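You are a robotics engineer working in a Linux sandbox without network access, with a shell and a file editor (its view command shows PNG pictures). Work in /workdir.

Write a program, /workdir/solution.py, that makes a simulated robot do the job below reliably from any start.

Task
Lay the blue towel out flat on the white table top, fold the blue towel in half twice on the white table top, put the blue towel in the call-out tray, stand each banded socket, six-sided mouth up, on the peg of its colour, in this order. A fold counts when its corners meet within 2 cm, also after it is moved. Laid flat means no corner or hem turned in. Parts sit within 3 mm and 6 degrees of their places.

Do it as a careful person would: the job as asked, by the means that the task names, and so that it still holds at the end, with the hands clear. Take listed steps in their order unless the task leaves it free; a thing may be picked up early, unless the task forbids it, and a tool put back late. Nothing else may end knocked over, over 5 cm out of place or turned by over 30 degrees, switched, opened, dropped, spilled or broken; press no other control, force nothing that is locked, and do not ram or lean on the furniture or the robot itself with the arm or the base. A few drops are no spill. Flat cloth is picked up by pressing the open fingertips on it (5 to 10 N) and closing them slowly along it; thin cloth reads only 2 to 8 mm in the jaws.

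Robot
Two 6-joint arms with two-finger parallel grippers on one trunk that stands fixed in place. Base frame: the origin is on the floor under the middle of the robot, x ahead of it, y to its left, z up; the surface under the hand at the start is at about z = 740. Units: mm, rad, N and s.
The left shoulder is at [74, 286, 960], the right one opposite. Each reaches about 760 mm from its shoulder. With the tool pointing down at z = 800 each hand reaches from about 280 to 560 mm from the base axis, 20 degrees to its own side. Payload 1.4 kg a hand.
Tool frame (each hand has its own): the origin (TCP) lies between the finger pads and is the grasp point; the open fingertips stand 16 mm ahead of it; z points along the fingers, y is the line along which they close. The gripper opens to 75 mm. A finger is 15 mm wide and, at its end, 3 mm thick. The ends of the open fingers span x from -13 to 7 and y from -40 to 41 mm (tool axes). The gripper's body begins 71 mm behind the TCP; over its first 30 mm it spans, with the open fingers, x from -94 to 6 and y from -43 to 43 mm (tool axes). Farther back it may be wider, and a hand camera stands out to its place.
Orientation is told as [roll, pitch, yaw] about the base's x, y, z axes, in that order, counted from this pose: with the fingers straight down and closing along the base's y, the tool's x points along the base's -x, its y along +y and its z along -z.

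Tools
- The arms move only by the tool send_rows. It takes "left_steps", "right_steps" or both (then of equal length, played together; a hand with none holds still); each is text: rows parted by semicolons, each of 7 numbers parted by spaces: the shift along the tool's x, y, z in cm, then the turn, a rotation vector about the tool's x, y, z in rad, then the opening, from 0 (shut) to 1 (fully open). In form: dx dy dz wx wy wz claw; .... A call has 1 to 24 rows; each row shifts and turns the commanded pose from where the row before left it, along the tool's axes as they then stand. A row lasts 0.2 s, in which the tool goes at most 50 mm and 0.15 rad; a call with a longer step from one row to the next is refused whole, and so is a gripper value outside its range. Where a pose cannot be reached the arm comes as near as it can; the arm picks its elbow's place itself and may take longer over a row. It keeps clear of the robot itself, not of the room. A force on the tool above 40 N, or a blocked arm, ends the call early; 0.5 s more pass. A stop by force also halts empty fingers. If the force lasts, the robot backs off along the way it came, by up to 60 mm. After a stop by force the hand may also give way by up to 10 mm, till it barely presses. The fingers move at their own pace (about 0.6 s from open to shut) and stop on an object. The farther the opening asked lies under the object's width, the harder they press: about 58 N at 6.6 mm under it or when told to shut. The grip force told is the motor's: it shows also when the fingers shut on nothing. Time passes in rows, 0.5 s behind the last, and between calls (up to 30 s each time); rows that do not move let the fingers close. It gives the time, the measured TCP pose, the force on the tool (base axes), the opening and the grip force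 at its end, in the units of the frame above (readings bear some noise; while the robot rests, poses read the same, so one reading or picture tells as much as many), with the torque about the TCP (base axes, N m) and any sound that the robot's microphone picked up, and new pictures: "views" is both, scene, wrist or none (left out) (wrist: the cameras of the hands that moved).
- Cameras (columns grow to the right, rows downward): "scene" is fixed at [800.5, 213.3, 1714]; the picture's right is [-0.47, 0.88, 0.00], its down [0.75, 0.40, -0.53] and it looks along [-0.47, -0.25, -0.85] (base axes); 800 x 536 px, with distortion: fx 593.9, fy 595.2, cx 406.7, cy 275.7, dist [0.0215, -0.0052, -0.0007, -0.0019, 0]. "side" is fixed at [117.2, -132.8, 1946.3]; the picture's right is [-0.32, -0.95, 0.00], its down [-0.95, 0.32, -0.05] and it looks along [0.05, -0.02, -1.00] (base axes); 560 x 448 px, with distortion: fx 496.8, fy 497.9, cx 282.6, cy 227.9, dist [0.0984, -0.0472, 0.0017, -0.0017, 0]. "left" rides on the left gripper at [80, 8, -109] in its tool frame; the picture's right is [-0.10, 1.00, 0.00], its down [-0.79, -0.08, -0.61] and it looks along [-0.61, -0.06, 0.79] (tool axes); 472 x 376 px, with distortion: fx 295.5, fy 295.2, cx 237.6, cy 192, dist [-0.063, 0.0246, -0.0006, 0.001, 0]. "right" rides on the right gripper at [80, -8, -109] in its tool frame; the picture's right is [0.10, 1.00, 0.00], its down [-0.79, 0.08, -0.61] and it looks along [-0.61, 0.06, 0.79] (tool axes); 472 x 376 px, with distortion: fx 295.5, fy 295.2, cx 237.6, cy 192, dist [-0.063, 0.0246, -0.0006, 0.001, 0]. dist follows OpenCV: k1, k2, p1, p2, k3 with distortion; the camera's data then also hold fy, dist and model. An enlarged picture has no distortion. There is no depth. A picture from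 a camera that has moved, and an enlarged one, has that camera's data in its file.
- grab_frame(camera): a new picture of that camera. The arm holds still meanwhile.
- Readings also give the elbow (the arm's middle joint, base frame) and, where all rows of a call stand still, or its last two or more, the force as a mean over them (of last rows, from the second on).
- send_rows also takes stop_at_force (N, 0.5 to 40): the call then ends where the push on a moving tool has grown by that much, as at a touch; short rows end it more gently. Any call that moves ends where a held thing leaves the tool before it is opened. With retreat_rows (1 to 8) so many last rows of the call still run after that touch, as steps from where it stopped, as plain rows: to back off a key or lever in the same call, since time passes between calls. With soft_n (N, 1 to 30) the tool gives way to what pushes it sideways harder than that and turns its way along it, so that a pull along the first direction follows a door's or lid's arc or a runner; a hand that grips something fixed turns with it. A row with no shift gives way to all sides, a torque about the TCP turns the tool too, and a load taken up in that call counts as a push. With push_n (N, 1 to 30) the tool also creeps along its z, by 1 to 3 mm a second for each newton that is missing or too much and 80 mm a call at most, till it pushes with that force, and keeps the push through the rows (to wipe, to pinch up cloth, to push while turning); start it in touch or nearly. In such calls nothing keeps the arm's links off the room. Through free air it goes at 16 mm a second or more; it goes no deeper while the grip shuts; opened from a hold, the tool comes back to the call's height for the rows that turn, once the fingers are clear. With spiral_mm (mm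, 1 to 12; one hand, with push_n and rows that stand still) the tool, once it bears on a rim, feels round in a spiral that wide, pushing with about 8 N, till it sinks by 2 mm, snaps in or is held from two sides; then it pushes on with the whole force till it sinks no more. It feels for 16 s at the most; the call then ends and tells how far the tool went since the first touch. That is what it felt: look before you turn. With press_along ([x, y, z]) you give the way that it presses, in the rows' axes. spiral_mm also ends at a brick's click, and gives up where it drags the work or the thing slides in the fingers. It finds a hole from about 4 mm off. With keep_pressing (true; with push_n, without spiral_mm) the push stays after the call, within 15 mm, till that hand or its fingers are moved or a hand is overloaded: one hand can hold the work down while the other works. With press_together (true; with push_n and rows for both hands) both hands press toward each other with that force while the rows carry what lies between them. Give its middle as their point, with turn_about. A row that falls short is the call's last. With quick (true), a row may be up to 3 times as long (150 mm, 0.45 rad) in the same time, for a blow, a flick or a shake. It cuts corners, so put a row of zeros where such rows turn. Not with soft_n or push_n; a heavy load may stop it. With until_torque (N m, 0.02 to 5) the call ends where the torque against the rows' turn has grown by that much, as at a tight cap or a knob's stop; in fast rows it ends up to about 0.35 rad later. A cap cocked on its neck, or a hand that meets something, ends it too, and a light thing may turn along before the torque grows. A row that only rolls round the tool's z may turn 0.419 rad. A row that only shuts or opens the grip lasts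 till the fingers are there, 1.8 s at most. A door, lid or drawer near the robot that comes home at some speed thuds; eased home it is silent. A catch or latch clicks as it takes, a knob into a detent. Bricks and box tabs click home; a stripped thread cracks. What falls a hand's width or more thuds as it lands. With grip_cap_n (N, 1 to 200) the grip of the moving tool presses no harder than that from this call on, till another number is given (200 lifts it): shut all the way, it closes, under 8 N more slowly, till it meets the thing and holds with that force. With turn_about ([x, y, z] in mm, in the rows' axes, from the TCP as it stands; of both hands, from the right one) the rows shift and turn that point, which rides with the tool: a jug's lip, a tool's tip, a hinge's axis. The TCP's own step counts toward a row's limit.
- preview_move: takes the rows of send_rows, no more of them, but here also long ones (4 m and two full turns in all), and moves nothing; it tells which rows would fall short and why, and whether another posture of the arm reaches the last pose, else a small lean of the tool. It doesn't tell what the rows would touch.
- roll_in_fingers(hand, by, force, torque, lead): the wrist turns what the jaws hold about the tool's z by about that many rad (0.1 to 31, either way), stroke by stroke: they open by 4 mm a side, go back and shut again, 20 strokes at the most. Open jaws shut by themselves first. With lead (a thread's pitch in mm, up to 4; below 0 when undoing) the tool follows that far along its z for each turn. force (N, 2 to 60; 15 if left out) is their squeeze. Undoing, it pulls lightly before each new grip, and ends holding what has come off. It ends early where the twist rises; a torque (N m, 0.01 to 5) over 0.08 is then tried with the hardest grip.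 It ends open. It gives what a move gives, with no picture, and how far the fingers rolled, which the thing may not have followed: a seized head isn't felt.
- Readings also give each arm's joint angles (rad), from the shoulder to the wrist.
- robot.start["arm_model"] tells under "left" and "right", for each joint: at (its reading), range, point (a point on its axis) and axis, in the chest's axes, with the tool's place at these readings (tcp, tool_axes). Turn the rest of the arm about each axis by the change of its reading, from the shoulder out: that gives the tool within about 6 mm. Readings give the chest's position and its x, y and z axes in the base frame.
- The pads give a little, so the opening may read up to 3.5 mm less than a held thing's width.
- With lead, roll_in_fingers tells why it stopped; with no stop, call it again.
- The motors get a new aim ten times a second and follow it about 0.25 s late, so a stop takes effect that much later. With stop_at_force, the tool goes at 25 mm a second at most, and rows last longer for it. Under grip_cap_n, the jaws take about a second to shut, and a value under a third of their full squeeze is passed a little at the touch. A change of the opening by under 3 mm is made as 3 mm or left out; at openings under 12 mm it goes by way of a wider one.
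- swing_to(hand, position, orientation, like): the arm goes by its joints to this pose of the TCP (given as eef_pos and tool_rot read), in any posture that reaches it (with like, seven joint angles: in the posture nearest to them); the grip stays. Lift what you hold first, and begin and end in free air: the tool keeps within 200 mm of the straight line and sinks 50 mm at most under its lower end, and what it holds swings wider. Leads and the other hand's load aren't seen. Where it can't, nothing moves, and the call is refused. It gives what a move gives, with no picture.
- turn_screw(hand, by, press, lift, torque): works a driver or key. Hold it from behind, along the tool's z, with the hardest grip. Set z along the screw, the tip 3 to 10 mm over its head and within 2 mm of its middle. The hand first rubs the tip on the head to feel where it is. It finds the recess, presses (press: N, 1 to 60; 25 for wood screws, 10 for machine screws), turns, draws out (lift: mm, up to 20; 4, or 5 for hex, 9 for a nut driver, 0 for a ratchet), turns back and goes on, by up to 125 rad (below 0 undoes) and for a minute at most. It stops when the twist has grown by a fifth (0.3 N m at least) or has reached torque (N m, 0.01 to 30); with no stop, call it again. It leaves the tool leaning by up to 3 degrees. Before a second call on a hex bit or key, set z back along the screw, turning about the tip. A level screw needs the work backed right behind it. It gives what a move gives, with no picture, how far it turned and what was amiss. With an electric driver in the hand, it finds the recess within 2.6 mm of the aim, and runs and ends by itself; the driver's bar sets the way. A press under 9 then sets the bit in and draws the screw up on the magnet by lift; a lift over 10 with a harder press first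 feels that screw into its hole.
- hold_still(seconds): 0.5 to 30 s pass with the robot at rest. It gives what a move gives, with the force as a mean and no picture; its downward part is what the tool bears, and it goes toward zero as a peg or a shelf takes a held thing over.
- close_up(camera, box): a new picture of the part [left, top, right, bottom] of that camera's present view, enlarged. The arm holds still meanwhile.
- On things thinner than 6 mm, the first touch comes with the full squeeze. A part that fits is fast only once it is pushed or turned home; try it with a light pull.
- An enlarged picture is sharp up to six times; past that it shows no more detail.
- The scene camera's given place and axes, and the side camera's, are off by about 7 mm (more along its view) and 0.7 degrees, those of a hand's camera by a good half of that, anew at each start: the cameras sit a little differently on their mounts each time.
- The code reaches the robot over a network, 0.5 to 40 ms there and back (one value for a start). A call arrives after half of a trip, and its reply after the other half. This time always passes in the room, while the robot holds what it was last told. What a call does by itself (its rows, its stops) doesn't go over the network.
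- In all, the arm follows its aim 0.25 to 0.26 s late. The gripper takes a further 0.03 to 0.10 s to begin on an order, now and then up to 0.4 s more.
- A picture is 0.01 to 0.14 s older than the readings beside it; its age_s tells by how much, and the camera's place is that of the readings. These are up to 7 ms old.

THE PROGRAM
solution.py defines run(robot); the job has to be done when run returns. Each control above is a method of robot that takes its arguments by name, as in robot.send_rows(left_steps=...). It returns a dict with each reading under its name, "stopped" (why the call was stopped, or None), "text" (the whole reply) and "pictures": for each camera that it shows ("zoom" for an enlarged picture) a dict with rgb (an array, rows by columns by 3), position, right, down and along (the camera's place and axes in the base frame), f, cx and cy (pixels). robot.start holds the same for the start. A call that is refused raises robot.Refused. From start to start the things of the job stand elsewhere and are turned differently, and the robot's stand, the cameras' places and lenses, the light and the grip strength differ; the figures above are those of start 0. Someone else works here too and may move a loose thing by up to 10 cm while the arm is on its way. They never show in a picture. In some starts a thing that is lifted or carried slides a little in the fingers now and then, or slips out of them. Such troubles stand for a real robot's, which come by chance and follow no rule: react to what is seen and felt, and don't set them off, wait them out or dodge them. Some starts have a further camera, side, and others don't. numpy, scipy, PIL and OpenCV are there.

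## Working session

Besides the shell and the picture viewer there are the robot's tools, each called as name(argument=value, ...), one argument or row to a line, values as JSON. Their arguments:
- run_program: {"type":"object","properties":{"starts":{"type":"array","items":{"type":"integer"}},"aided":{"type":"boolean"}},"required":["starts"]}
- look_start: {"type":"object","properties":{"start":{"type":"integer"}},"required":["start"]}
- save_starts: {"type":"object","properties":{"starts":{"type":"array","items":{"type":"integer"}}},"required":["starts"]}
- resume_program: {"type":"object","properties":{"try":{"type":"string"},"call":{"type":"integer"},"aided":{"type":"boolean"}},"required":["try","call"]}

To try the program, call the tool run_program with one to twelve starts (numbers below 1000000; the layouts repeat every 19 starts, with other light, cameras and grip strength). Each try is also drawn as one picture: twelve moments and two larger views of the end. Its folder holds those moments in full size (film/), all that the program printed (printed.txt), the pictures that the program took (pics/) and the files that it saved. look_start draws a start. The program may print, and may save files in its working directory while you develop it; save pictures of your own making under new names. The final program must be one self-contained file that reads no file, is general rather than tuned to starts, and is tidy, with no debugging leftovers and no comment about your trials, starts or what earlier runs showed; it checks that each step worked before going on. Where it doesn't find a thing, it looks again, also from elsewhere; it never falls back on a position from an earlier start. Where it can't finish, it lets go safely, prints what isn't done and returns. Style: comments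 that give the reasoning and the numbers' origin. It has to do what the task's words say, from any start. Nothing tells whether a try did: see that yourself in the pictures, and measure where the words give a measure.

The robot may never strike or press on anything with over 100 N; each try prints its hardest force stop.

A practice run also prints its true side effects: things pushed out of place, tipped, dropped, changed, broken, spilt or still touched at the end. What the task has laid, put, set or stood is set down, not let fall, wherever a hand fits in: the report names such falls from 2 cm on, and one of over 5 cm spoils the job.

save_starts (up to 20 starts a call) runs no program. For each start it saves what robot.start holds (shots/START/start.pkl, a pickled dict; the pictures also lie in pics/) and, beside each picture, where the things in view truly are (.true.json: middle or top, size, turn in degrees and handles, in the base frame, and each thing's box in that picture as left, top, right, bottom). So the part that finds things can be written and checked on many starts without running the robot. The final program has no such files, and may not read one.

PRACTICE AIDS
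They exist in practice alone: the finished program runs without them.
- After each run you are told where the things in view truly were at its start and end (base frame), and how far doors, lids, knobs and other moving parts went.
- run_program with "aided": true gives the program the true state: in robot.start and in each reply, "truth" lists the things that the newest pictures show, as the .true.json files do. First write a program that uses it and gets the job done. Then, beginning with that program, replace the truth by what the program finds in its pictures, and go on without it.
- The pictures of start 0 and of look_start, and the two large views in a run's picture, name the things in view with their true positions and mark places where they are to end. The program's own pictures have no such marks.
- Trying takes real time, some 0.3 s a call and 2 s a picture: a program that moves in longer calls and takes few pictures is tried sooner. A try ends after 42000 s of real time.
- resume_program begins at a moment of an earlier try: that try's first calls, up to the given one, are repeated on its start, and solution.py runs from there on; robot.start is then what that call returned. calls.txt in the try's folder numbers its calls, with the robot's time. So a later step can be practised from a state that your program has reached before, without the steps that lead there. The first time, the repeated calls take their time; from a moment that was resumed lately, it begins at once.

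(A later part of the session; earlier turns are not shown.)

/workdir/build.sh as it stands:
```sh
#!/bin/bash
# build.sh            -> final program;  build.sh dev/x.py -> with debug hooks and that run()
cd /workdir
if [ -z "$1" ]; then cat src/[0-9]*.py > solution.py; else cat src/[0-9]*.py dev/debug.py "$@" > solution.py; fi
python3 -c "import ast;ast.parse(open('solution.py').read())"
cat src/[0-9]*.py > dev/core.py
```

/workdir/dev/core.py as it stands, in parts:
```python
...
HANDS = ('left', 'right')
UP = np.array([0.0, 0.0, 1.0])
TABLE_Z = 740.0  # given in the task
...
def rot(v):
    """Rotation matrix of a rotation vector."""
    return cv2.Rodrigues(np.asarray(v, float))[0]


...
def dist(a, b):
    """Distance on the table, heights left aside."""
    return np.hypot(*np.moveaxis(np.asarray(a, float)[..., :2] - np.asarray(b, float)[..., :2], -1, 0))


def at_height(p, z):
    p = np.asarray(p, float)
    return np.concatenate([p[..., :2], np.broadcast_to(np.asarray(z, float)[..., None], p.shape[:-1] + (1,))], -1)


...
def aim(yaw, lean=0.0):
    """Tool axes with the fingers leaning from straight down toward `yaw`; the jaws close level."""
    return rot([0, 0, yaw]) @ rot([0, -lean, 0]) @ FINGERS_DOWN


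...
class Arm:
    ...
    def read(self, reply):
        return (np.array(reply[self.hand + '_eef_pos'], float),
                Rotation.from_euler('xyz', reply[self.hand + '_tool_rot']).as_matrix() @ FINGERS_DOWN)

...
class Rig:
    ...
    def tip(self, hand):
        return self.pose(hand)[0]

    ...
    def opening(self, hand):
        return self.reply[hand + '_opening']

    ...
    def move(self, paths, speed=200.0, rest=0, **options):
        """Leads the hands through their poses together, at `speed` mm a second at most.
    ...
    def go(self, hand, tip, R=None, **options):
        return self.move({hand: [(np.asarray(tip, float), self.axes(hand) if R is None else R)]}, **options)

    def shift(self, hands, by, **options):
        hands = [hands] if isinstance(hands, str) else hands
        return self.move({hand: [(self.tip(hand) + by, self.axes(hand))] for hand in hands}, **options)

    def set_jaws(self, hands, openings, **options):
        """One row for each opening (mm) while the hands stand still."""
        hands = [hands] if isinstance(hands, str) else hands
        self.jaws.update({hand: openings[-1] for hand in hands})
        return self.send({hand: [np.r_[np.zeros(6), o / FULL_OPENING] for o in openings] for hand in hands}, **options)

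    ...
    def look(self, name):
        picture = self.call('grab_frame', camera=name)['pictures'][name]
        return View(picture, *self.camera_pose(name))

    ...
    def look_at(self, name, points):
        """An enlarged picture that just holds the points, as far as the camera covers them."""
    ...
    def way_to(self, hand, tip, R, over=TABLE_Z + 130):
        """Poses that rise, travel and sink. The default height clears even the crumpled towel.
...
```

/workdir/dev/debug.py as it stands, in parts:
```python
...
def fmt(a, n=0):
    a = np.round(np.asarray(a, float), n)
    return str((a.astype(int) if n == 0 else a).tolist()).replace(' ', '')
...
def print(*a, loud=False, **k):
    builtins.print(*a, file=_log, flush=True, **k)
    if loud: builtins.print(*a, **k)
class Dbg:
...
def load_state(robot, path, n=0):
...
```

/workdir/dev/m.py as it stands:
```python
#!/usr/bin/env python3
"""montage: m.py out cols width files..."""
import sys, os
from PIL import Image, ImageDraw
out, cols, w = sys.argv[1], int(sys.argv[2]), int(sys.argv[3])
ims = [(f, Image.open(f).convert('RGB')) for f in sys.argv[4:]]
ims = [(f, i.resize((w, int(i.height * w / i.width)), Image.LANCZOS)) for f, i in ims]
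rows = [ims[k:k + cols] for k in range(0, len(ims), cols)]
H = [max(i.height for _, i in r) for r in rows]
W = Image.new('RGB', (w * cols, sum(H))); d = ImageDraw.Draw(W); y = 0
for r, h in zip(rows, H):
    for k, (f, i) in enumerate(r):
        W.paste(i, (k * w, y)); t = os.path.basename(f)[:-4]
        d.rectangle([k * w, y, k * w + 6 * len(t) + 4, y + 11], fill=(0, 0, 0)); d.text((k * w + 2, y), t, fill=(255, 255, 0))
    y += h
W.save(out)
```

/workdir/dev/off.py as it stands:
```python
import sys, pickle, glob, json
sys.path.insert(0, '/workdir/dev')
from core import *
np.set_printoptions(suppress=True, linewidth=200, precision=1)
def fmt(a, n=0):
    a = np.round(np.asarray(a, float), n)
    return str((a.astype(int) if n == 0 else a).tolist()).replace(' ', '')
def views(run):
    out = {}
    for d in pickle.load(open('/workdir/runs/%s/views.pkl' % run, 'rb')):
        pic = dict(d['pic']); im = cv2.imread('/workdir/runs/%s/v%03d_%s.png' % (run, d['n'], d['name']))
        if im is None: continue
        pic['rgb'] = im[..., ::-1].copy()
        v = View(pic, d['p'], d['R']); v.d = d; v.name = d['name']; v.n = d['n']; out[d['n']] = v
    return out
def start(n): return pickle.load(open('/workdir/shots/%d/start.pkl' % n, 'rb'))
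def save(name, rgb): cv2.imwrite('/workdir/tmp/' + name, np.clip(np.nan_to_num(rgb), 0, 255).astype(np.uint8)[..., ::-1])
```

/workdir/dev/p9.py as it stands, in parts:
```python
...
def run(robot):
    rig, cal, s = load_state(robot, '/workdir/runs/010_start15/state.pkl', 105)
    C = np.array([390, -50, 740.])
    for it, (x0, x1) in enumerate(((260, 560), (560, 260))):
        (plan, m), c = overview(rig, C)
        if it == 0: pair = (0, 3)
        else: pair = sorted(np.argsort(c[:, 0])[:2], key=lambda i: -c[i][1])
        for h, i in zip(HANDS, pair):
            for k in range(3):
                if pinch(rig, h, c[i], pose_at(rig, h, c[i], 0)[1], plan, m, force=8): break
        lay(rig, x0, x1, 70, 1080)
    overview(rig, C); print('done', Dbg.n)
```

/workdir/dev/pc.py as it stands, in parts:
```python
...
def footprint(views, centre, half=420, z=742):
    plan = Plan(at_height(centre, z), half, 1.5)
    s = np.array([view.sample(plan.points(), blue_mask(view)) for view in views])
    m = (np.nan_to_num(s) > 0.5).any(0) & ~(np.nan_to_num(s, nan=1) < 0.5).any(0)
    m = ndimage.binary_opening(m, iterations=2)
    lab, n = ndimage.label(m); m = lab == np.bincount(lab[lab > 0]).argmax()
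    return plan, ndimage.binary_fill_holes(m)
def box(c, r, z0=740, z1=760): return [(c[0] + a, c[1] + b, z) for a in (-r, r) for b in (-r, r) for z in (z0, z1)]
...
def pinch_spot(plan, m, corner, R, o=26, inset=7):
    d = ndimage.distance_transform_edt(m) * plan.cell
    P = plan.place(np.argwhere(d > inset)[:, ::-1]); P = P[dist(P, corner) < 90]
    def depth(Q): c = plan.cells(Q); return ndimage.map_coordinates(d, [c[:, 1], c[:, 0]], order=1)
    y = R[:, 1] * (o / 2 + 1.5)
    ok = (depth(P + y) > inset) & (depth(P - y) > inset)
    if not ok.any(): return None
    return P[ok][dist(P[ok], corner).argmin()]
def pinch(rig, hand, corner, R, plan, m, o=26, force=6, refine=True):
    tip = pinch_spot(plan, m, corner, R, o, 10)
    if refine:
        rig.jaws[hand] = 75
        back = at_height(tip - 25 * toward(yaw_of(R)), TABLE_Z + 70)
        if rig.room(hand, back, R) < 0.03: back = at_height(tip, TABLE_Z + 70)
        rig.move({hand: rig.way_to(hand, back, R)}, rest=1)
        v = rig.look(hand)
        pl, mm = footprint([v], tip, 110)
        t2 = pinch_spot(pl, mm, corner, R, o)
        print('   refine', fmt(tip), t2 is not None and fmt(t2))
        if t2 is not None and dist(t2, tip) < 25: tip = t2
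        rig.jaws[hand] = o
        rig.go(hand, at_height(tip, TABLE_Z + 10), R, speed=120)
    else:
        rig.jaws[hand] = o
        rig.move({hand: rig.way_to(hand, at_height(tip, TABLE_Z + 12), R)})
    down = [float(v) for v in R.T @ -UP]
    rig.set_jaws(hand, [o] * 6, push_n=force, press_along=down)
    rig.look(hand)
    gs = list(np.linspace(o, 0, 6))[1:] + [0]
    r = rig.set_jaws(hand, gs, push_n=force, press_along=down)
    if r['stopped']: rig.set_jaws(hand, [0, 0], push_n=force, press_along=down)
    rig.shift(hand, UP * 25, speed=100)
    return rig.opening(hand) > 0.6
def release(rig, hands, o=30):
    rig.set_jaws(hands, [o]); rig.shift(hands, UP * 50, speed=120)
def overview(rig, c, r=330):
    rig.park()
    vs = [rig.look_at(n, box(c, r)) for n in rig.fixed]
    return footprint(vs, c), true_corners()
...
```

View /workdir/tmp/a.png

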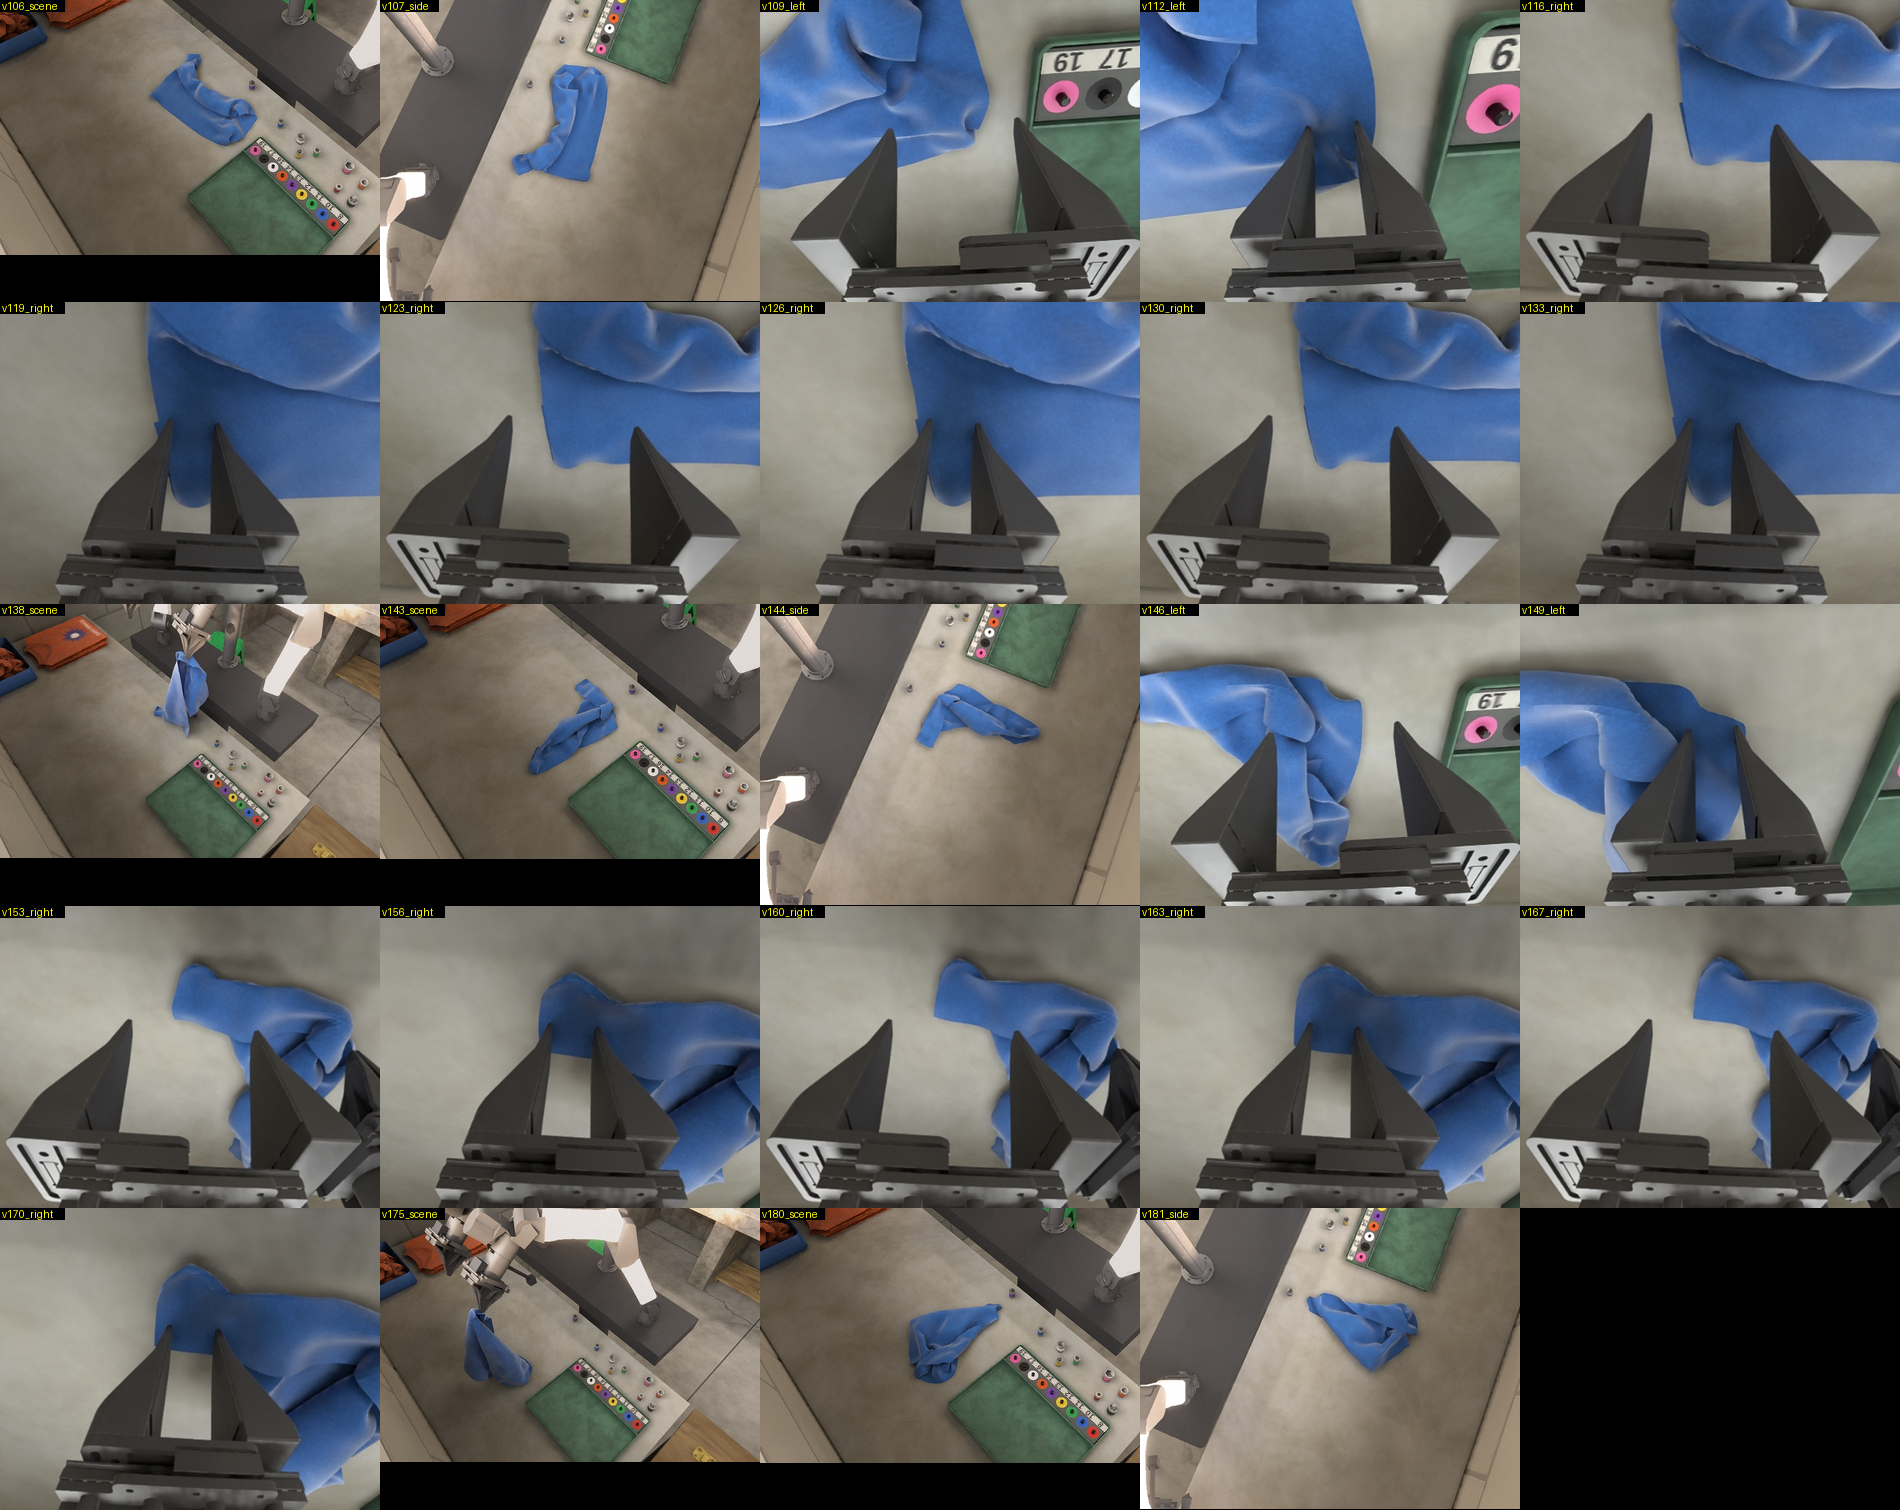

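```bash
cd /workdir && cat > dev/p10.py <<'EOF'
def test(rig, hand, tip, R, o, force, rows, look=False):
    rig.jaws[hand] = o
    rig.go(hand, at_height(tip, TABLE_Z + 8), R)
    down = [float(v) for v in R.T @ -UP]
    r0 = rig.set_jaws(hand, [o] * 6, push_n=force, press_along=down); t0 = rig.tip(hand)
    gs = list(np.linspace(o, 0, rows + 1))[1:] + [0]
    if look:
        rig.look(hand); rig.set_jaws(hand, gs[:rows // 2 + 1], push_n=force, press_along=down); rig.look(hand); gs = gs[rows // 2 + 1:]
    r = rig.set_jaws(hand, gs, push_n=force, press_along=down)
    if r['stopped']: rig.set_jaws(hand, [0, 0], push_n=force, press_along=down)
    t1 = rig.tip(hand)
    if look: rig.look(hand)
    rig.shift(hand, UP * 12, speed=100); got = rig.opening(hand)
    if got > 0.6: rig.shift(hand, UP * -10)
    rig.set_jaws(hand, [o]); rig.go(hand, at_height(tip, TABLE_Z + 25), R)
    return 'held %.1f z %.1f F%s T%s moved %s' % (got, t0[2], fmt(r0[hand + '_force']), fmt(r0[hand + '_wrist_torque'], 2), fmt(t1 - t0, 1))
def run(robot):
    rig, cal, s = load_state(robot, '/workdir/runs/010_start15/state.pkl', 105); Dbg.verbose = False
    for h in HANDS: print(h, fmt(np.degrees(rig.arms[h].error[:9]), 1), fmt(rig.arms[h].error[9:15], 1))
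    h = 'right'; tip = np.array([385., -70, 740]); R = aim(0)
    rig.move({h: rig.way_to(h, at_height(tip, 800), R)})
    for k, (o, force, rows, roll) in enumerate(((26, 6, 5, 0), (26, 3, 5, 0), (26, 6, 5, 0.05), (26, 6, 5, -0.05), (40, 6, 10, 0), (40, 3, 10, 0), (55, 6, 12, 0), (26, 6, 8, 0), (18, 6, 4, 0))):
        print(o, force, rows, roll, test(rig, h, tip, R @ rot([roll, 0, 0]), o, force, rows, look=k in (0, 4)), Dbg.n)
EOF
./build.sh dev/pc.py dev/p10.py; grep -h -B1 -A0 ' r2 ' runs/010_start{2,12,14}/log.txt | grep ' r2 ' | cut -c1-70
```

```text
  #36 t67 r2 r [285,39,759] F[-1,0,-1] o2.5 g10 
  #50 t93 r2 l [400,-81,750] F[-2,2,0] o0.0 g32 
  #57 t102 r2 l [403,-79,755] F[4,-4,-2] o0.0 g36 
  #64 t110 r2 l [407,-76,754] F[-5,6,0] o1.4 g56 
  #71 t124 r2 r [405,-325,736] F[2,-1,9] o3.2 g7 
  #72 t124 r2 r [406,-325,756] F[1,0,-2] o3.2 g6 
  #89 t153 r2 l [289,105,763] F[0,0,-2] o0.0 g43 
  #96 t161 r2 l [289,117,761] F[0,0,-1] o1.6 g56 
  #103 t172 r2 r [331,-105,757] F[-1,-1,-2] o0.0 g43 
  #110 t181 r2 r [333,-107,757] F[0,1,-2] o0.0 g40 
  #117 t194 r2 r [333,-109,737] F[0,0,9] o0.7 g1 
  #118 t194 r2 r [333,-109,758] F[0,0,-1] o0.5 g0 
  #36 t67 r2 r [384,-65,755] F[2,1,-1] o2.0 g60 
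  #45 t88 r2 l [456,-123,816] F[4,-6,2] o75.0 g0 
  #51 t95 r2 l [472,-130,747] F[4,-4,-2] o1.3 g59 
  #58 t104 r2 r [356,-372,758] F[5,-2,-3] o1.6 g60 
  #75 t133 r2 l [313,133,761] F[2,-2,-3] o0.0 g42 
  #82 t145 r2 l [314,136,762] F[0,0,-4] o2.3 g12 
  #89 t156 r2 r [347,-125,737] F[-1,0,9] o0.0 g43 
  #90 t156 r2 r [347,-125,758] F[0,0,-2] o0.0 g44 
  #97 t164 r2 r [349,-124,758] F[-1,0,-2] o0.0 g46 
  #104 t173 r2 r [355,-134,757] F[-1,0,-2] o0.0 g46 
  #36 t66 r2 r [311,-32,739] F[-1,-1,9] o0.0 g11 
  #37 t67 r2 r [311,-33,759] F[-1,0,-2] o0.0 g11 
  #44 t75 r2 r [312,-35,739] F[0,0,8] o0.0 g33 
  #45 t76 r2 r [312,-35,759] F[0,0,-2] o0.0 g32 
  #52 t84 r2 r [311,-34,759] F[1,0,0] o0.0 g41 stopped in row 2 (right
  #66 t110 r2 l [406,180,757] F[1,0,-2] o0.0 g40 
  #73 t118 r2 l [406,185,759] F[-3,0,0] o0.0 g29 
  #80 t127 r2 l [409,188,758] F[-1,0,-2] o0.0 g32 
  #87 t138 r2 r [306,-33,758] F[0,1,-2] o0.0 g40 
  #94 t146 r2 r [303,-34,740] F[-1,0,8] o0.0 g42 
  #95 t147 r2 r [303,-34,760] F[0,0,-2] o0.0 g41 
  #102 t159 r2 r [300,-36,740] F[0,1,9] o0.0 g1 
  #103 t160 r2 r [299,-36,759] F[1,0,-2] o0.0 g0 
```

resume_program(
  try="010_start15",
  call=105,
  aided=true,
)

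```text
start 15: the program ran to its end; ended at 273 s after 66 calls; force stops 0; side effects: none; picture: runs/012_start15/film.png
truly, at the start (base frame, mm): blue towel middle [383.0, 101.0, 765.0], its own corners [[455.0, 214.0, 743.0], [404.0, 139.0, 741.0], [330.0, -45.0, 742.0], [309.0, 132.0, 741.0]], 21% lying open; white table top top [500.0, -170.0, 740.0], turned 90.0 degrees; call-out tray top [479.0, 380.0, 744.0], turned -90.0 degrees; red banded socket middle [272.0, 468.0, 755.0], turned -108.0 degrees; blue banded socket middle [237.0, 223.0, 755.0], turned 94.0 degrees; green banded socket middle [232.0, 360.0, 755.0], turned -119.0 degrees; yellow banded socket middle [271.0, 330.0, 755.0], turned 13.0 degrees; purple banded socket middle [200.0, 59.0, 755.0], turned 52.0 degrees; orange banded socket middle [213.0, 506.0, 755.0], turned -102.0 degrees; white banded socket middle [231.0, 300.0, 755.0], turned 97.0 degrees; black banded socket middle [272.0, 516.0, 755.0], turned -73.0 degrees; pink banded socket middle [204.0, 450.0, 755.0], turned -109.0 degrees; call-out tray middle [445.0, 380.0, 754.0], turned -90.0 degrees
truly, at the end (base frame, mm): blue towel middle [347.0, -25.0, 750.0], its own corners [[401.0, 166.0, 741.0], [294.0, 116.0, 742.0], [271.0, -200.0, 741.0], [382.0, -168.0, 741.0]], 46% lying open; white table top top [500.0, -170.0, 740.0], turned 90.0 degrees; call-out tray top [479.0, 380.0, 744.0], turned -90.0 degrees; red banded socket middle [272.0, 468.0, 755.0], turned -108.0 degrees; blue banded socket middle [237.0, 223.0, 755.0], turned 94.0 degrees; green banded socket middle [232.0, 360.0, 755.0], turned -119.0 degrees; yellow banded socket middle [271.0, 330.0, 755.0], turned 13.0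 degrees; purple banded socket middle [200.0, 59.0, 755.0], turned 52.0 degrees; orange banded socket middle [213.0, 506.0, 755.0], turned -102.0 degrees; white banded socket middle [231.0, 300.0, 755.0], turned 97.0 degrees; black banded socket middle [272.0, 516.0, 755.0], turned -73.0 degrees; pink banded socket middle [204.0, 450.0, 755.0], turned -109.0 degrees; guide plate middle [276.0, 725.0, 748.0], turned -90.0 degrees; rocker arm middle [254.0, 803.0, 745.0], turned -90.0 degrees; call-out tray middle [445.0, 380.0, 754.0], turned -90.0 degrees; rocker arm middle [254.0, 855.0, 745.0], turned -90.0 degrees
```

```bash
cd /workdir; cat runs/012_start15/log.txt | cut -c1-170; python3 dev/m.py tmp/a.png 3 480 $(ls runs/012_start15/v1*.png | head -25); sed -n 1,12p runs/012_start15/calls.txt | cut -c1-300; ls runs/012_start15/pics | head
```

```text
left [-0.9,-0.2,0.2,-1.5,1.8,-0.6,1.1,1.6,1.5] [-0.2,-0.6,-0.6,0.0,-0.6,-0.8]
right [-0.7,1.1,-0.7,0.8,-0.4,-2.9,0.8,0.8,1.4] [0.3,0.3,0.3,-3.4,0.6,-2.5]
  #110 t183 r3 r [385,-70,735] F[-5,-3,2] o13.6 g0 stopped in row 3 (right hand): the held thing left the tool; the commanded pose is now the measured one
26 6 5 0 held 0.0 z 734.8 F[-1,-1,6] T[0.01,-0.01,-0.01] moved [-1.4,1.9,-0.7] 116
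26 3 5 0 held 0.0 z 742.8 F[0,-2,1] T[0.0,0.04,0.02] moved [0.0,-0.1,-8.1] 122
26 6 5 0.05 held 0.0 z 735.6 F[-1,-1,3] T[0.03,-0.02,-0.02] moved [-0.3,2.0,-1.7] 128
26 6 5 -0.05 held 0.0 z 736.0 F[-1,0,2] T[-0.08,-0.01,-0.02] moved [-2.5,-1.1,-1.9] 134
  #140 t220 r5 r [383,-68,735] F[3,2,2] o4.1 g0 stopped in row 3 (right hand): the held thing left the tool; the commanded pose is now the measured one
40 6 10 0 held 1.8 z 735.8 F[0,-1,0] T[0.02,0.01,0.0] moved [-1.8,0.5,-1.2] 146
40 3 10 0 held 0.0 z 743.2 F[1,-1,1] T[-0.02,0.02,-0.01] moved [-1.1,1.1,-8.5] 152
55 6 12 0 held 2.3 z 735.2 F[-1,-1,4] T[0.0,0.0,-0.03] moved [-2.6,-0.7,-0.5] 159
26 6 8 0 held 0.0 z 736.4 F[-1,0,1] T[-0.01,0.03,-0.01] moved [-1.5,1.2,-2.4] 165
  #169 t271 r1 r [384,-69,741] F[1,0,0] o0.0 g41 stopped in row 1 (right hand): the held thing left the tool; the commanded pose is now the measured one
18 6 4 0 held 0.0 z 735.1 F[-3,-1,4] T[-0.05,0.05,0.02] moved [-0.1,1.2,-1.0] 171
1 3.6 s send_rows
2 3.6 s grab_frame
3 6.1 s close_up
4 6.4 s close_up
5 9.3 s send_rows
6 9.3 s grab_frame
7 11.6 s send_rows
8 11.7 s grab_frame
9 15.5 s send_rows
10 15.5 s grab_frame
11 18.1 s send_rows
12 18.1 s grab_frame
131_zoom.json
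131_zoom.png
135_right.json
135_right.png
137_right.json
137_right.png
140_right.json
140_right.png
166_right.json
166_right.png
```

View /workdir/tmp/a.png

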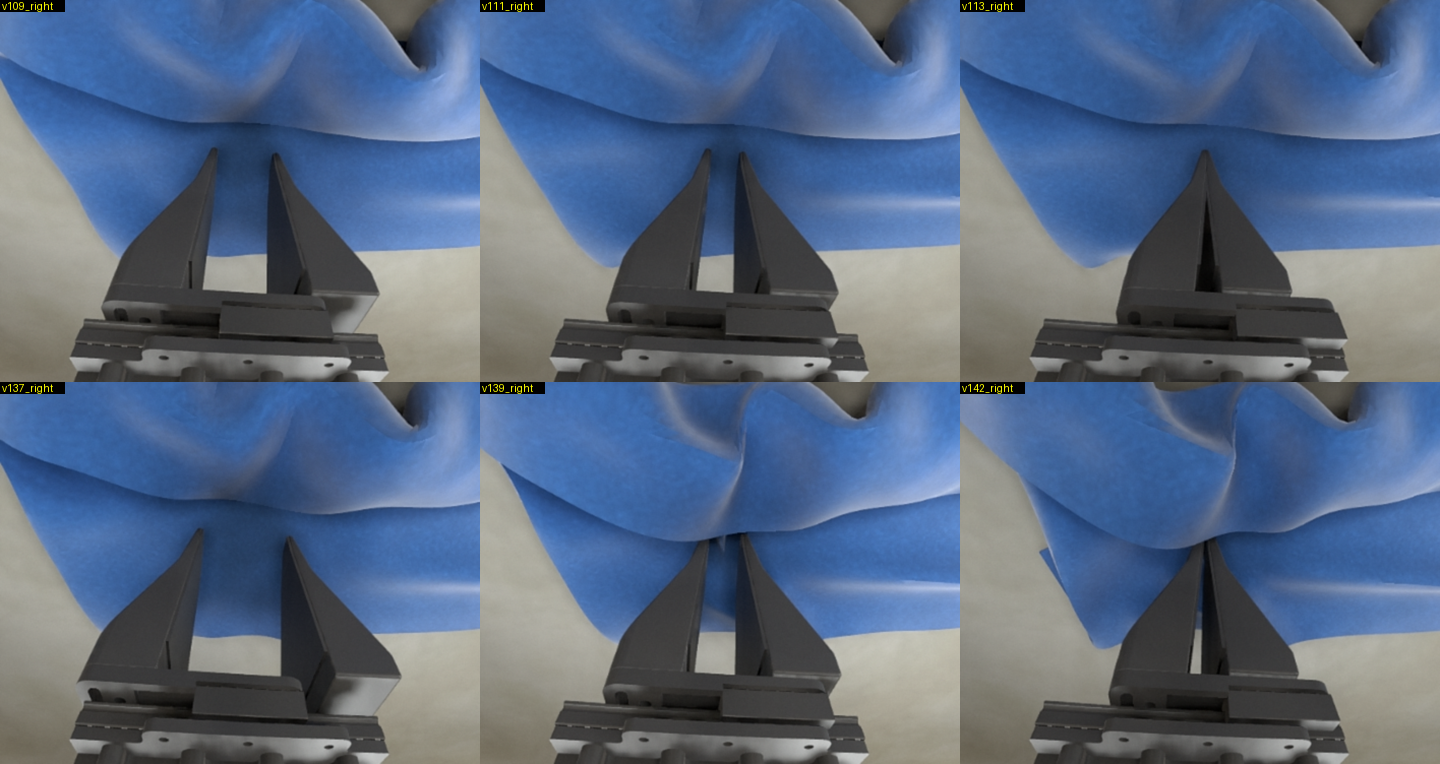

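```bash
cd /workdir
python3 - <<'EOF'
p='/workdir/dev/pc.py'; s=open(p).read()
s=s.replace("m, o=26, force=6, refine","m, o=48, force=7, refine").replace("tip = pinch_spot(plan, m, corner, R, o, 10)","tip = pinch_spot(plan, m, corner, R, o, 7)")
s=s.replace("P = P[dist(P, corner) < 90]","P = P[dist(P, corner) < 150]")
s=s.replace("rig.go(hand, at_height(tip, TABLE_Z + 10), R, speed=120)","rig.go(hand, at_height(tip, TABLE_Z + 6), R, speed=120)")
s=s.replace("rig.set_jaws(hand, [o] * 6, push_n","rig.set_jaws(hand, [o] * 8, push_n").replace("np.linspace(o, 0, 6)","np.linspace(o, 0, 10)")
s=s.replace("def release(rig, hands, o=30)","def release(rig, hands, o=48)")
s=s.replace("""    vs = [rig.look_at(n, box(c, r)) for n in rig.fixed]""","""    vs = [rig.look_at(n, box(c, r - 60)) for n in rig.fixed]""")
open(p,'w').write(s)
p='/workdir/dev/p9.py'; s=open(p).read()
s=s.replace("""force=8): break""","""force=7): break
            else: return""")
open(p,'w').write(s)
EOF
./build.sh dev/pc.py dev/p9.py
```

```text
(no output)
```

resume_program(
  try="010_start15",
  call=105,
  aided=true,
)

```text
start 15: the program ran to its end; ended at 271 s after 49 calls; force stops 0; side effects: none; picture: runs/013_start15/film.png
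truly, at the start (base frame, mm): blue towel middle [383.0, 101.0, 765.0], its own corners [[455.0, 214.0, 743.0], [404.0, 139.0, 741.0], [330.0, -45.0, 742.0], [309.0, 132.0, 741.0]], 21% lying open; white table top top [500.0, -170.0, 740.0], turned 90.0 degrees; call-out tray top [479.0, 380.0, 744.0], turned -90.0 degrees; red banded socket middle [272.0, 468.0, 755.0], turned -108.0 degrees; blue banded socket middle [237.0, 223.0, 755.0], turned 94.0 degrees; green banded socket middle [232.0, 360.0, 755.0], turned -119.0 degrees; yellow banded socket middle [271.0, 330.0, 755.0], turned 13.0 degrees; purple banded socket middle [200.0, 59.0, 755.0], turned 52.0 degrees; orange banded socket middle [213.0, 506.0, 755.0], turned -102.0 degrees; white banded socket middle [231.0, 300.0, 755.0], turned 97.0 degrees; black banded socket middle [272.0, 516.0, 755.0], turned -73.0 degrees; pink banded socket middle [204.0, 450.0, 755.0], turned -109.0 degrees; call-out tray middle [445.0, 380.0, 754.0], turned -90.0 degrees
truly, at the end (base frame, mm): blue towel middle [359.0, -98.0, 745.0], its own corners [[497.0, 106.0, 741.0], [279.0, 102.0, 742.0], [255.0, -259.0, 741.0], [428.0, -280.0, 741.0]], 75% lying open; white table top top [500.0, -170.0, 740.0], turned 90.0 degrees; call-out tray top [479.0, 380.0, 744.0], turned -90.0 degrees; red banded socket middle [272.0, 468.0, 755.0], turned -108.0 degrees; blue banded socket middle [237.0, 223.0, 755.0], turned 94.0 degrees; green banded socket middle [232.0, 360.0, 755.0], turned -119.0 degrees; yellow banded socket middle [271.0, 330.0, 755.0], turned 13.0 degrees; purple banded socket middle [200.0, 59.0, 755.0], turned 52.0 degrees; orange banded socket middle [213.0, 506.0, 755.0], turned -102.0 degrees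; white banded socket middle [231.0, 300.0, 755.0], turned 97.0 degrees; black banded socket middle [272.0, 516.0, 755.0], turned -73.0 degrees; pink banded socket middle [204.0, 450.0, 755.0], turned -109.0 degrees; guide plate middle [276.0, 725.0, 748.0], turned -90.0 degrees; folded orange t-shirt middle [371.0, -739.0, 769.0], turned -89.0 degrees; rocker arm middle [254.0, 803.0, 745.0], turned -90.0 degrees; folded orange t-shirt middle [388.0, -734.0, 749.0], turned -91.0 degrees
```

```bash
cd /workdir; grep -v ' r[0-9]* [lr] .*o[47][0-9]\.' runs/013_start15/log.txt | cut -c1-150; python3 dev/m.py tmp/a.png 4 460 $(ls runs/013_start15/v1*.png | tail -16)
```

```text
     towel [[375,152,741],[294,122,742],[277,-199,741],[398,-158,741]] 0.44 top 786.0
   refine [375,142,742] [373,144,742]
  #113 t191 r10 l [371,145,737] F[-2,2,10] o5.1 g8 
  #114 t192 r2 l [372,145,756] F[2,-1,-1] o2.5 g53 
   refine [393,-125,742] [398,-121,742]
  #120 t207 r10 r [394,-119,735] F[-1,0,10] o5.1 g8 
  #121 t209 r2 r [396,-118,754] F[3,1,-1] o2.3 g53 
  #122 t212 r14 l [259,69,1080] F[0,1,-1] o2.5 g53 | r [257,-181,1081] F[2,0,0] o2.3 g53 
     towel [[288,69,1085],[228,124,875],[266,-218,876],[265,-214,1081]] 0.23 top 1130.0
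  #123 t216 r15 r [257,-194,1081] F[-1,3,0] o2.3 g53 
   span 260.7 [0.2,-1.5,-1.5] [-0.6,2.9,-0.4] 2.5 2.3
     towel [[289,67,1086],[222,119,876],[258,-234,875],[264,-225,1080]] 0.22 top 1131.0
  #125 t220 r20 l [557,73,742] F[-6,1,1] o2.5 g53 | r [560,-194,744] F[-8,0,4] o2.3 g52 
     towel [[587,78,741],[342,127,745],[386,-283,745],[584,-220,741]] 0.73 top 795.0
     towel [[615,105,741],[340,126,745],[387,-283,745],[587,-220,741]] 0.8 top 771.0
   refine [346,92,742] [342,92,742]
  #136 t238 r10 l [339,91,739] F[0,0,2] o5.5 g0 stopped in row 8 (left hand): the held thing left the tool; the commanded pose is now the measured one
  #137 t239 r2 l [338,90,737] F[-1,1,9] o1.8 g53 
  #138 t240 r2 l [337,91,758] F[0,0,-2] o1.8 g52 
   refine [388,-246,742] [384,-248,742]
  #144 t251 r10 r [379,-249,735] F[2,1,9] o2.3 g53 
  #145 t252 r2 r [381,-247,755] F[1,1,-4] o2.3 g53 
  #146 t256 r15 l [562,69,1078] F[3,-3,3] o1.8 g53 | r [558,-259,1080] F[-8,0,-6] o2.3 g53 
     towel [[578,111,858],[570,90,1084],[557,-251,1062],[565,-280,880]] 0.17 top 1113.0
  #147 t259 r15 r [557,-276,1079] F[3,2,3] o2.3 g53 
   span 343.3 [-3.3,0.0,-1.9] [3.3,1.7,3.2] 1.8 2.3
     towel [[582,104,857],[570,89,1084],[556,-264,1060],[565,-291,878]] 0.15 top 1112.0
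  #149 t265 r24 l [264,67,744] F[0,1,1] o1.8 g53 | r [260,-273,745] F[-3,1,2] o2.3 g53 
     towel [[499,104,741],[282,84,754],[261,-263,741],[430,-281,741]] 0.72 top 784.0
     towel [[500,105,741],[282,102,742],[257,-259,741],[430,-281,741]] 0.75 top 783.0
done 154
```

View /workdir/tmp/a.png

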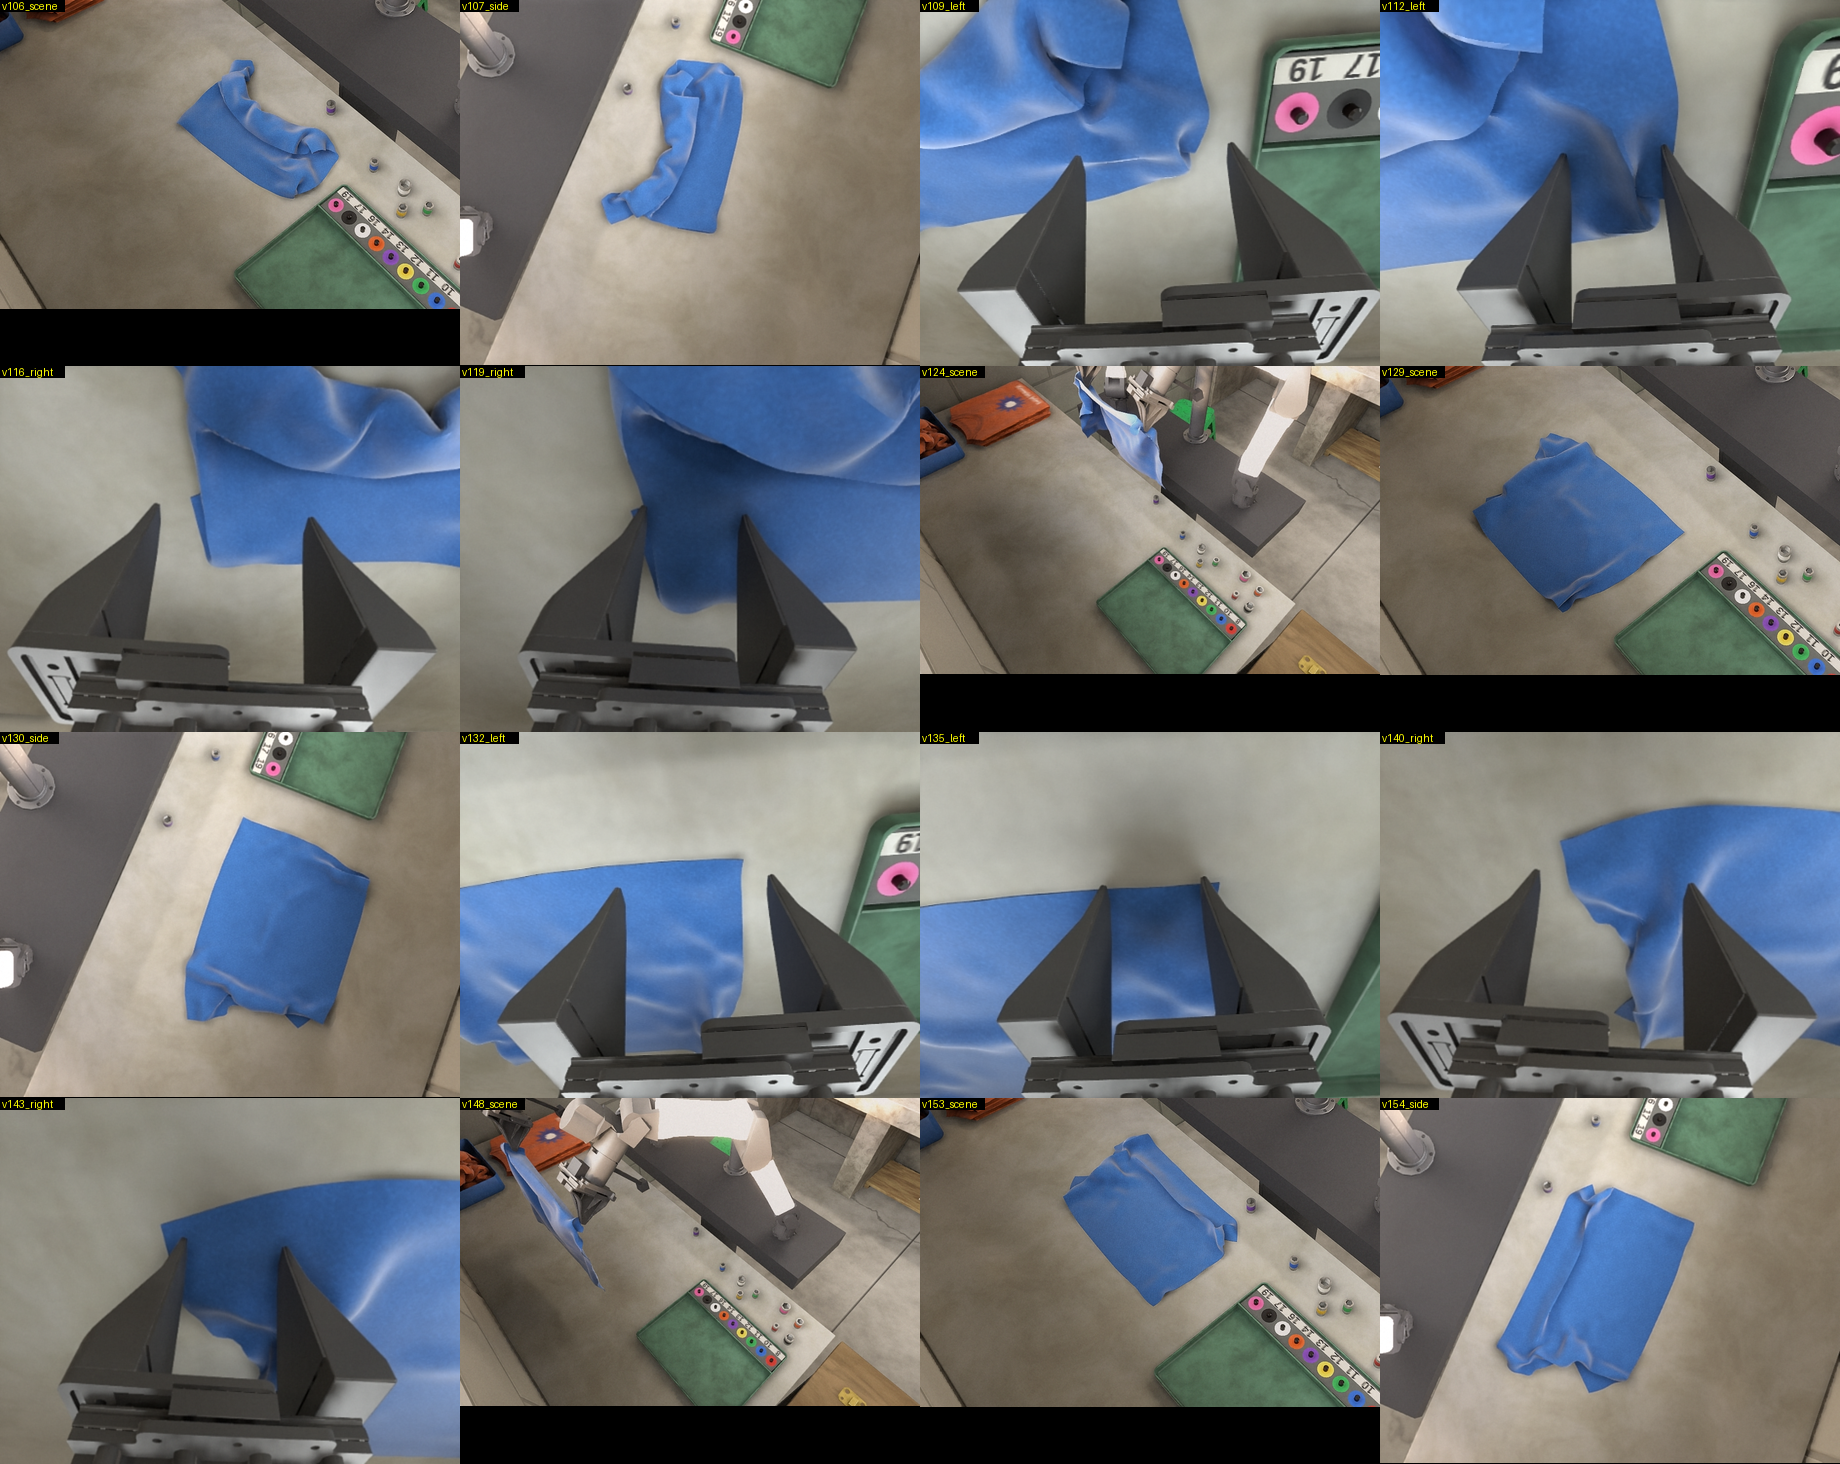

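```bash
cd /workdir
cat > dev/t7.py <<'EOF'
from off import *
exec(open('/workdir/dev/pc.py').read())
for run in ('010_start2','010_start12','010_start14','010_start15','013_start15','009_start7','009_start4','009_start6','009_start1'):
    out=[]
    for n,v in views(run).items():
        if v.name in ('side',) + (('scene',) if run<'010' else ()) and n>29 and v.d['corners'] is not None and v.d['truth']['blue towel']['top_z']<850:
            plan,m=footprint([v],v.d['corners'].mean(0),300,748); lo=v.d['truth']['blue towel']['lies_open']
            out.append('%.2f:%.0f'%(lo,m.sum()*2.25/lo/100))
    print(run,*out)
print(json.dumps([t for t in json.load(open('/workdir/shots/3/pics/000_scene.true.json')) if 'towel' in t['name']] if isinstance(json.load(open('/workdir/shots/3/pics/000_scene.true.json')),list) else json.load(open('/workdir/shots/3/pics/000_scene.true.json')))[:700])
EOF
cd dev; python3 t7.py
```

```text
010_start2 0.16:1012 0.30:1153 0.32:1116 0.24:459
010_start12 0.20:1077 0.26:1197 0.36:1144 0.32:1151
010_start14 0.22:1145 0.22:1188 0.28:1155
010_start15 0.21:1108 0.21:1150 0.39:1172 0.44:1193
013_start15 0.44:1197 0.80:1233 0.75:1234
009_start7 0.37:1242
009_start4 0.28:1265 0.28:1253
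009_start6 0.27:1398 0.27:1380
009_start1 0.22:1086 0.22:1089 0.22:1082
{"time_s": 0.0, "things": [{"name": "blue towel", "centre": [349.0, -270.0, 767.0], "corners": [[191.0, -259.0, 753.0], [184.0, -276.0, 755.0], [446.0, -260.0, 741.0], [464.0, -217.0, 744.0]], "top_z": 825.0, "own_corners": [[464.0, -217.0, 744.0], [346.0, -264.0, 741.0], [215.0, -301.0, 746.0], [365.0, -208.0, 744.0]], "lies_open": 0.19, "box": [372, 164, 502, 240]}, {"name": "white table top", "top": [304.0, -474.0, 740.0], "size": [1520.0, 670.0], "yaw": 45.0}, {"name": "call-out tray", "top": [678.0, -70.0, 744.0], "size": [316.0, 190.0], "yaw": -135.0}, {"name": "red banded socket", "centre": [345.0, 3.0, 755.0], "size": [17.0, 17.0, 30.0], "yaw": -80.0, "tilt": 0, "foot_top_z": [740.0,
```

save_starts(
  starts=[100,101,102,103,104,105,106,107,108,109,110,111,112,113,114,115,116,117,118],
)

```text
shots/100: start.pkl, pics/000_scene.true.json, pics/000_right.true.json, pics/000_left.true.json, pics/000_side.true.json
shots/101: start.pkl, pics/000_scene.true.json, pics/000_right.true.json, pics/000_left.true.json, pics/000_side.true.json
shots/102: start.pkl, pics/000_scene.true.json, pics/000_right.true.json, pics/000_left.true.json, pics/000_side.true.json
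shots/103: start.pkl, pics/000_scene.true.json, pics/000_right.true.json, pics/000_left.true.json, pics/000_side.true.json
shots/104: start.pkl, pics/000_scene.true.json, pics/000_right.true.json, pics/000_left.true.json, pics/000_side.true.json
shots/105: start.pkl, pics/000_scene.true.json, pics/000_right.true.json, pics/000_left.true.json, pics/000_side.true.json
shots/106: start.pkl, pics/000_scene.true.json, pics/000_right.true.json, pics/000_left.true.json, pics/000_side.true.json
shots/107: start.pkl, pics/000_scene.true.json, pics/000_right.true.json, pics/000_left.true.json, pics/000_side.true.json
shots/108: start.pkl, pics/000_scene.true.json, pics/000_right.true.json, pics/000_left.true.json, pics/000_side.true.json
shots/109: start.pkl, pics/000_scene.true.json, pics/000_right.true.json, pics/000_left.true.json, pics/000_side.true.json
shots/110: start.pkl, pics/000_scene.true.json, pics/000_right.true.json, pics/000_left.true.json, pics/000_side.true.json
shots/111: start.pkl, pics/000_scene.true.json, pics/000_right.true.json, pics/000_left.true.json, pics/000_side.true.json
shots/112: start.pkl, pics/000_scene.true.json, pics/000_right.true.json, pics/000_left.true.json, pics/000_side.true.json
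shots/113: start.pkl, pics/000_scene.true.json, pics/000_right.true.json, pics/000_left.true.json, pics/000_side.true.json
shots/114: start.pkl, pics/000_scene.true.json, pics/000_right.true.json, pics/000_left.true.json, pics/000_side.true.json
shots/115: start.pkl, pics/000_scene.true.json, pics/000_right.true.json, pics/000_left.true.json, pics/000_side.true.json
shots/116: start.pkl, pics/000_scene.true.json, pics/000_right.true.json, pics/000_left.true.json, pics/000_side.true.json
shots/117: start.pkl, pics/000_scene.true.json, pics/000_right.true.json, pics/000_left.true.json, pics/000_side.true.json
shots/118: start.pkl, pics/000_scene.true.json, pics/000_right.true.json, pics/000_left.true.json, pics/000_side.true.json
```

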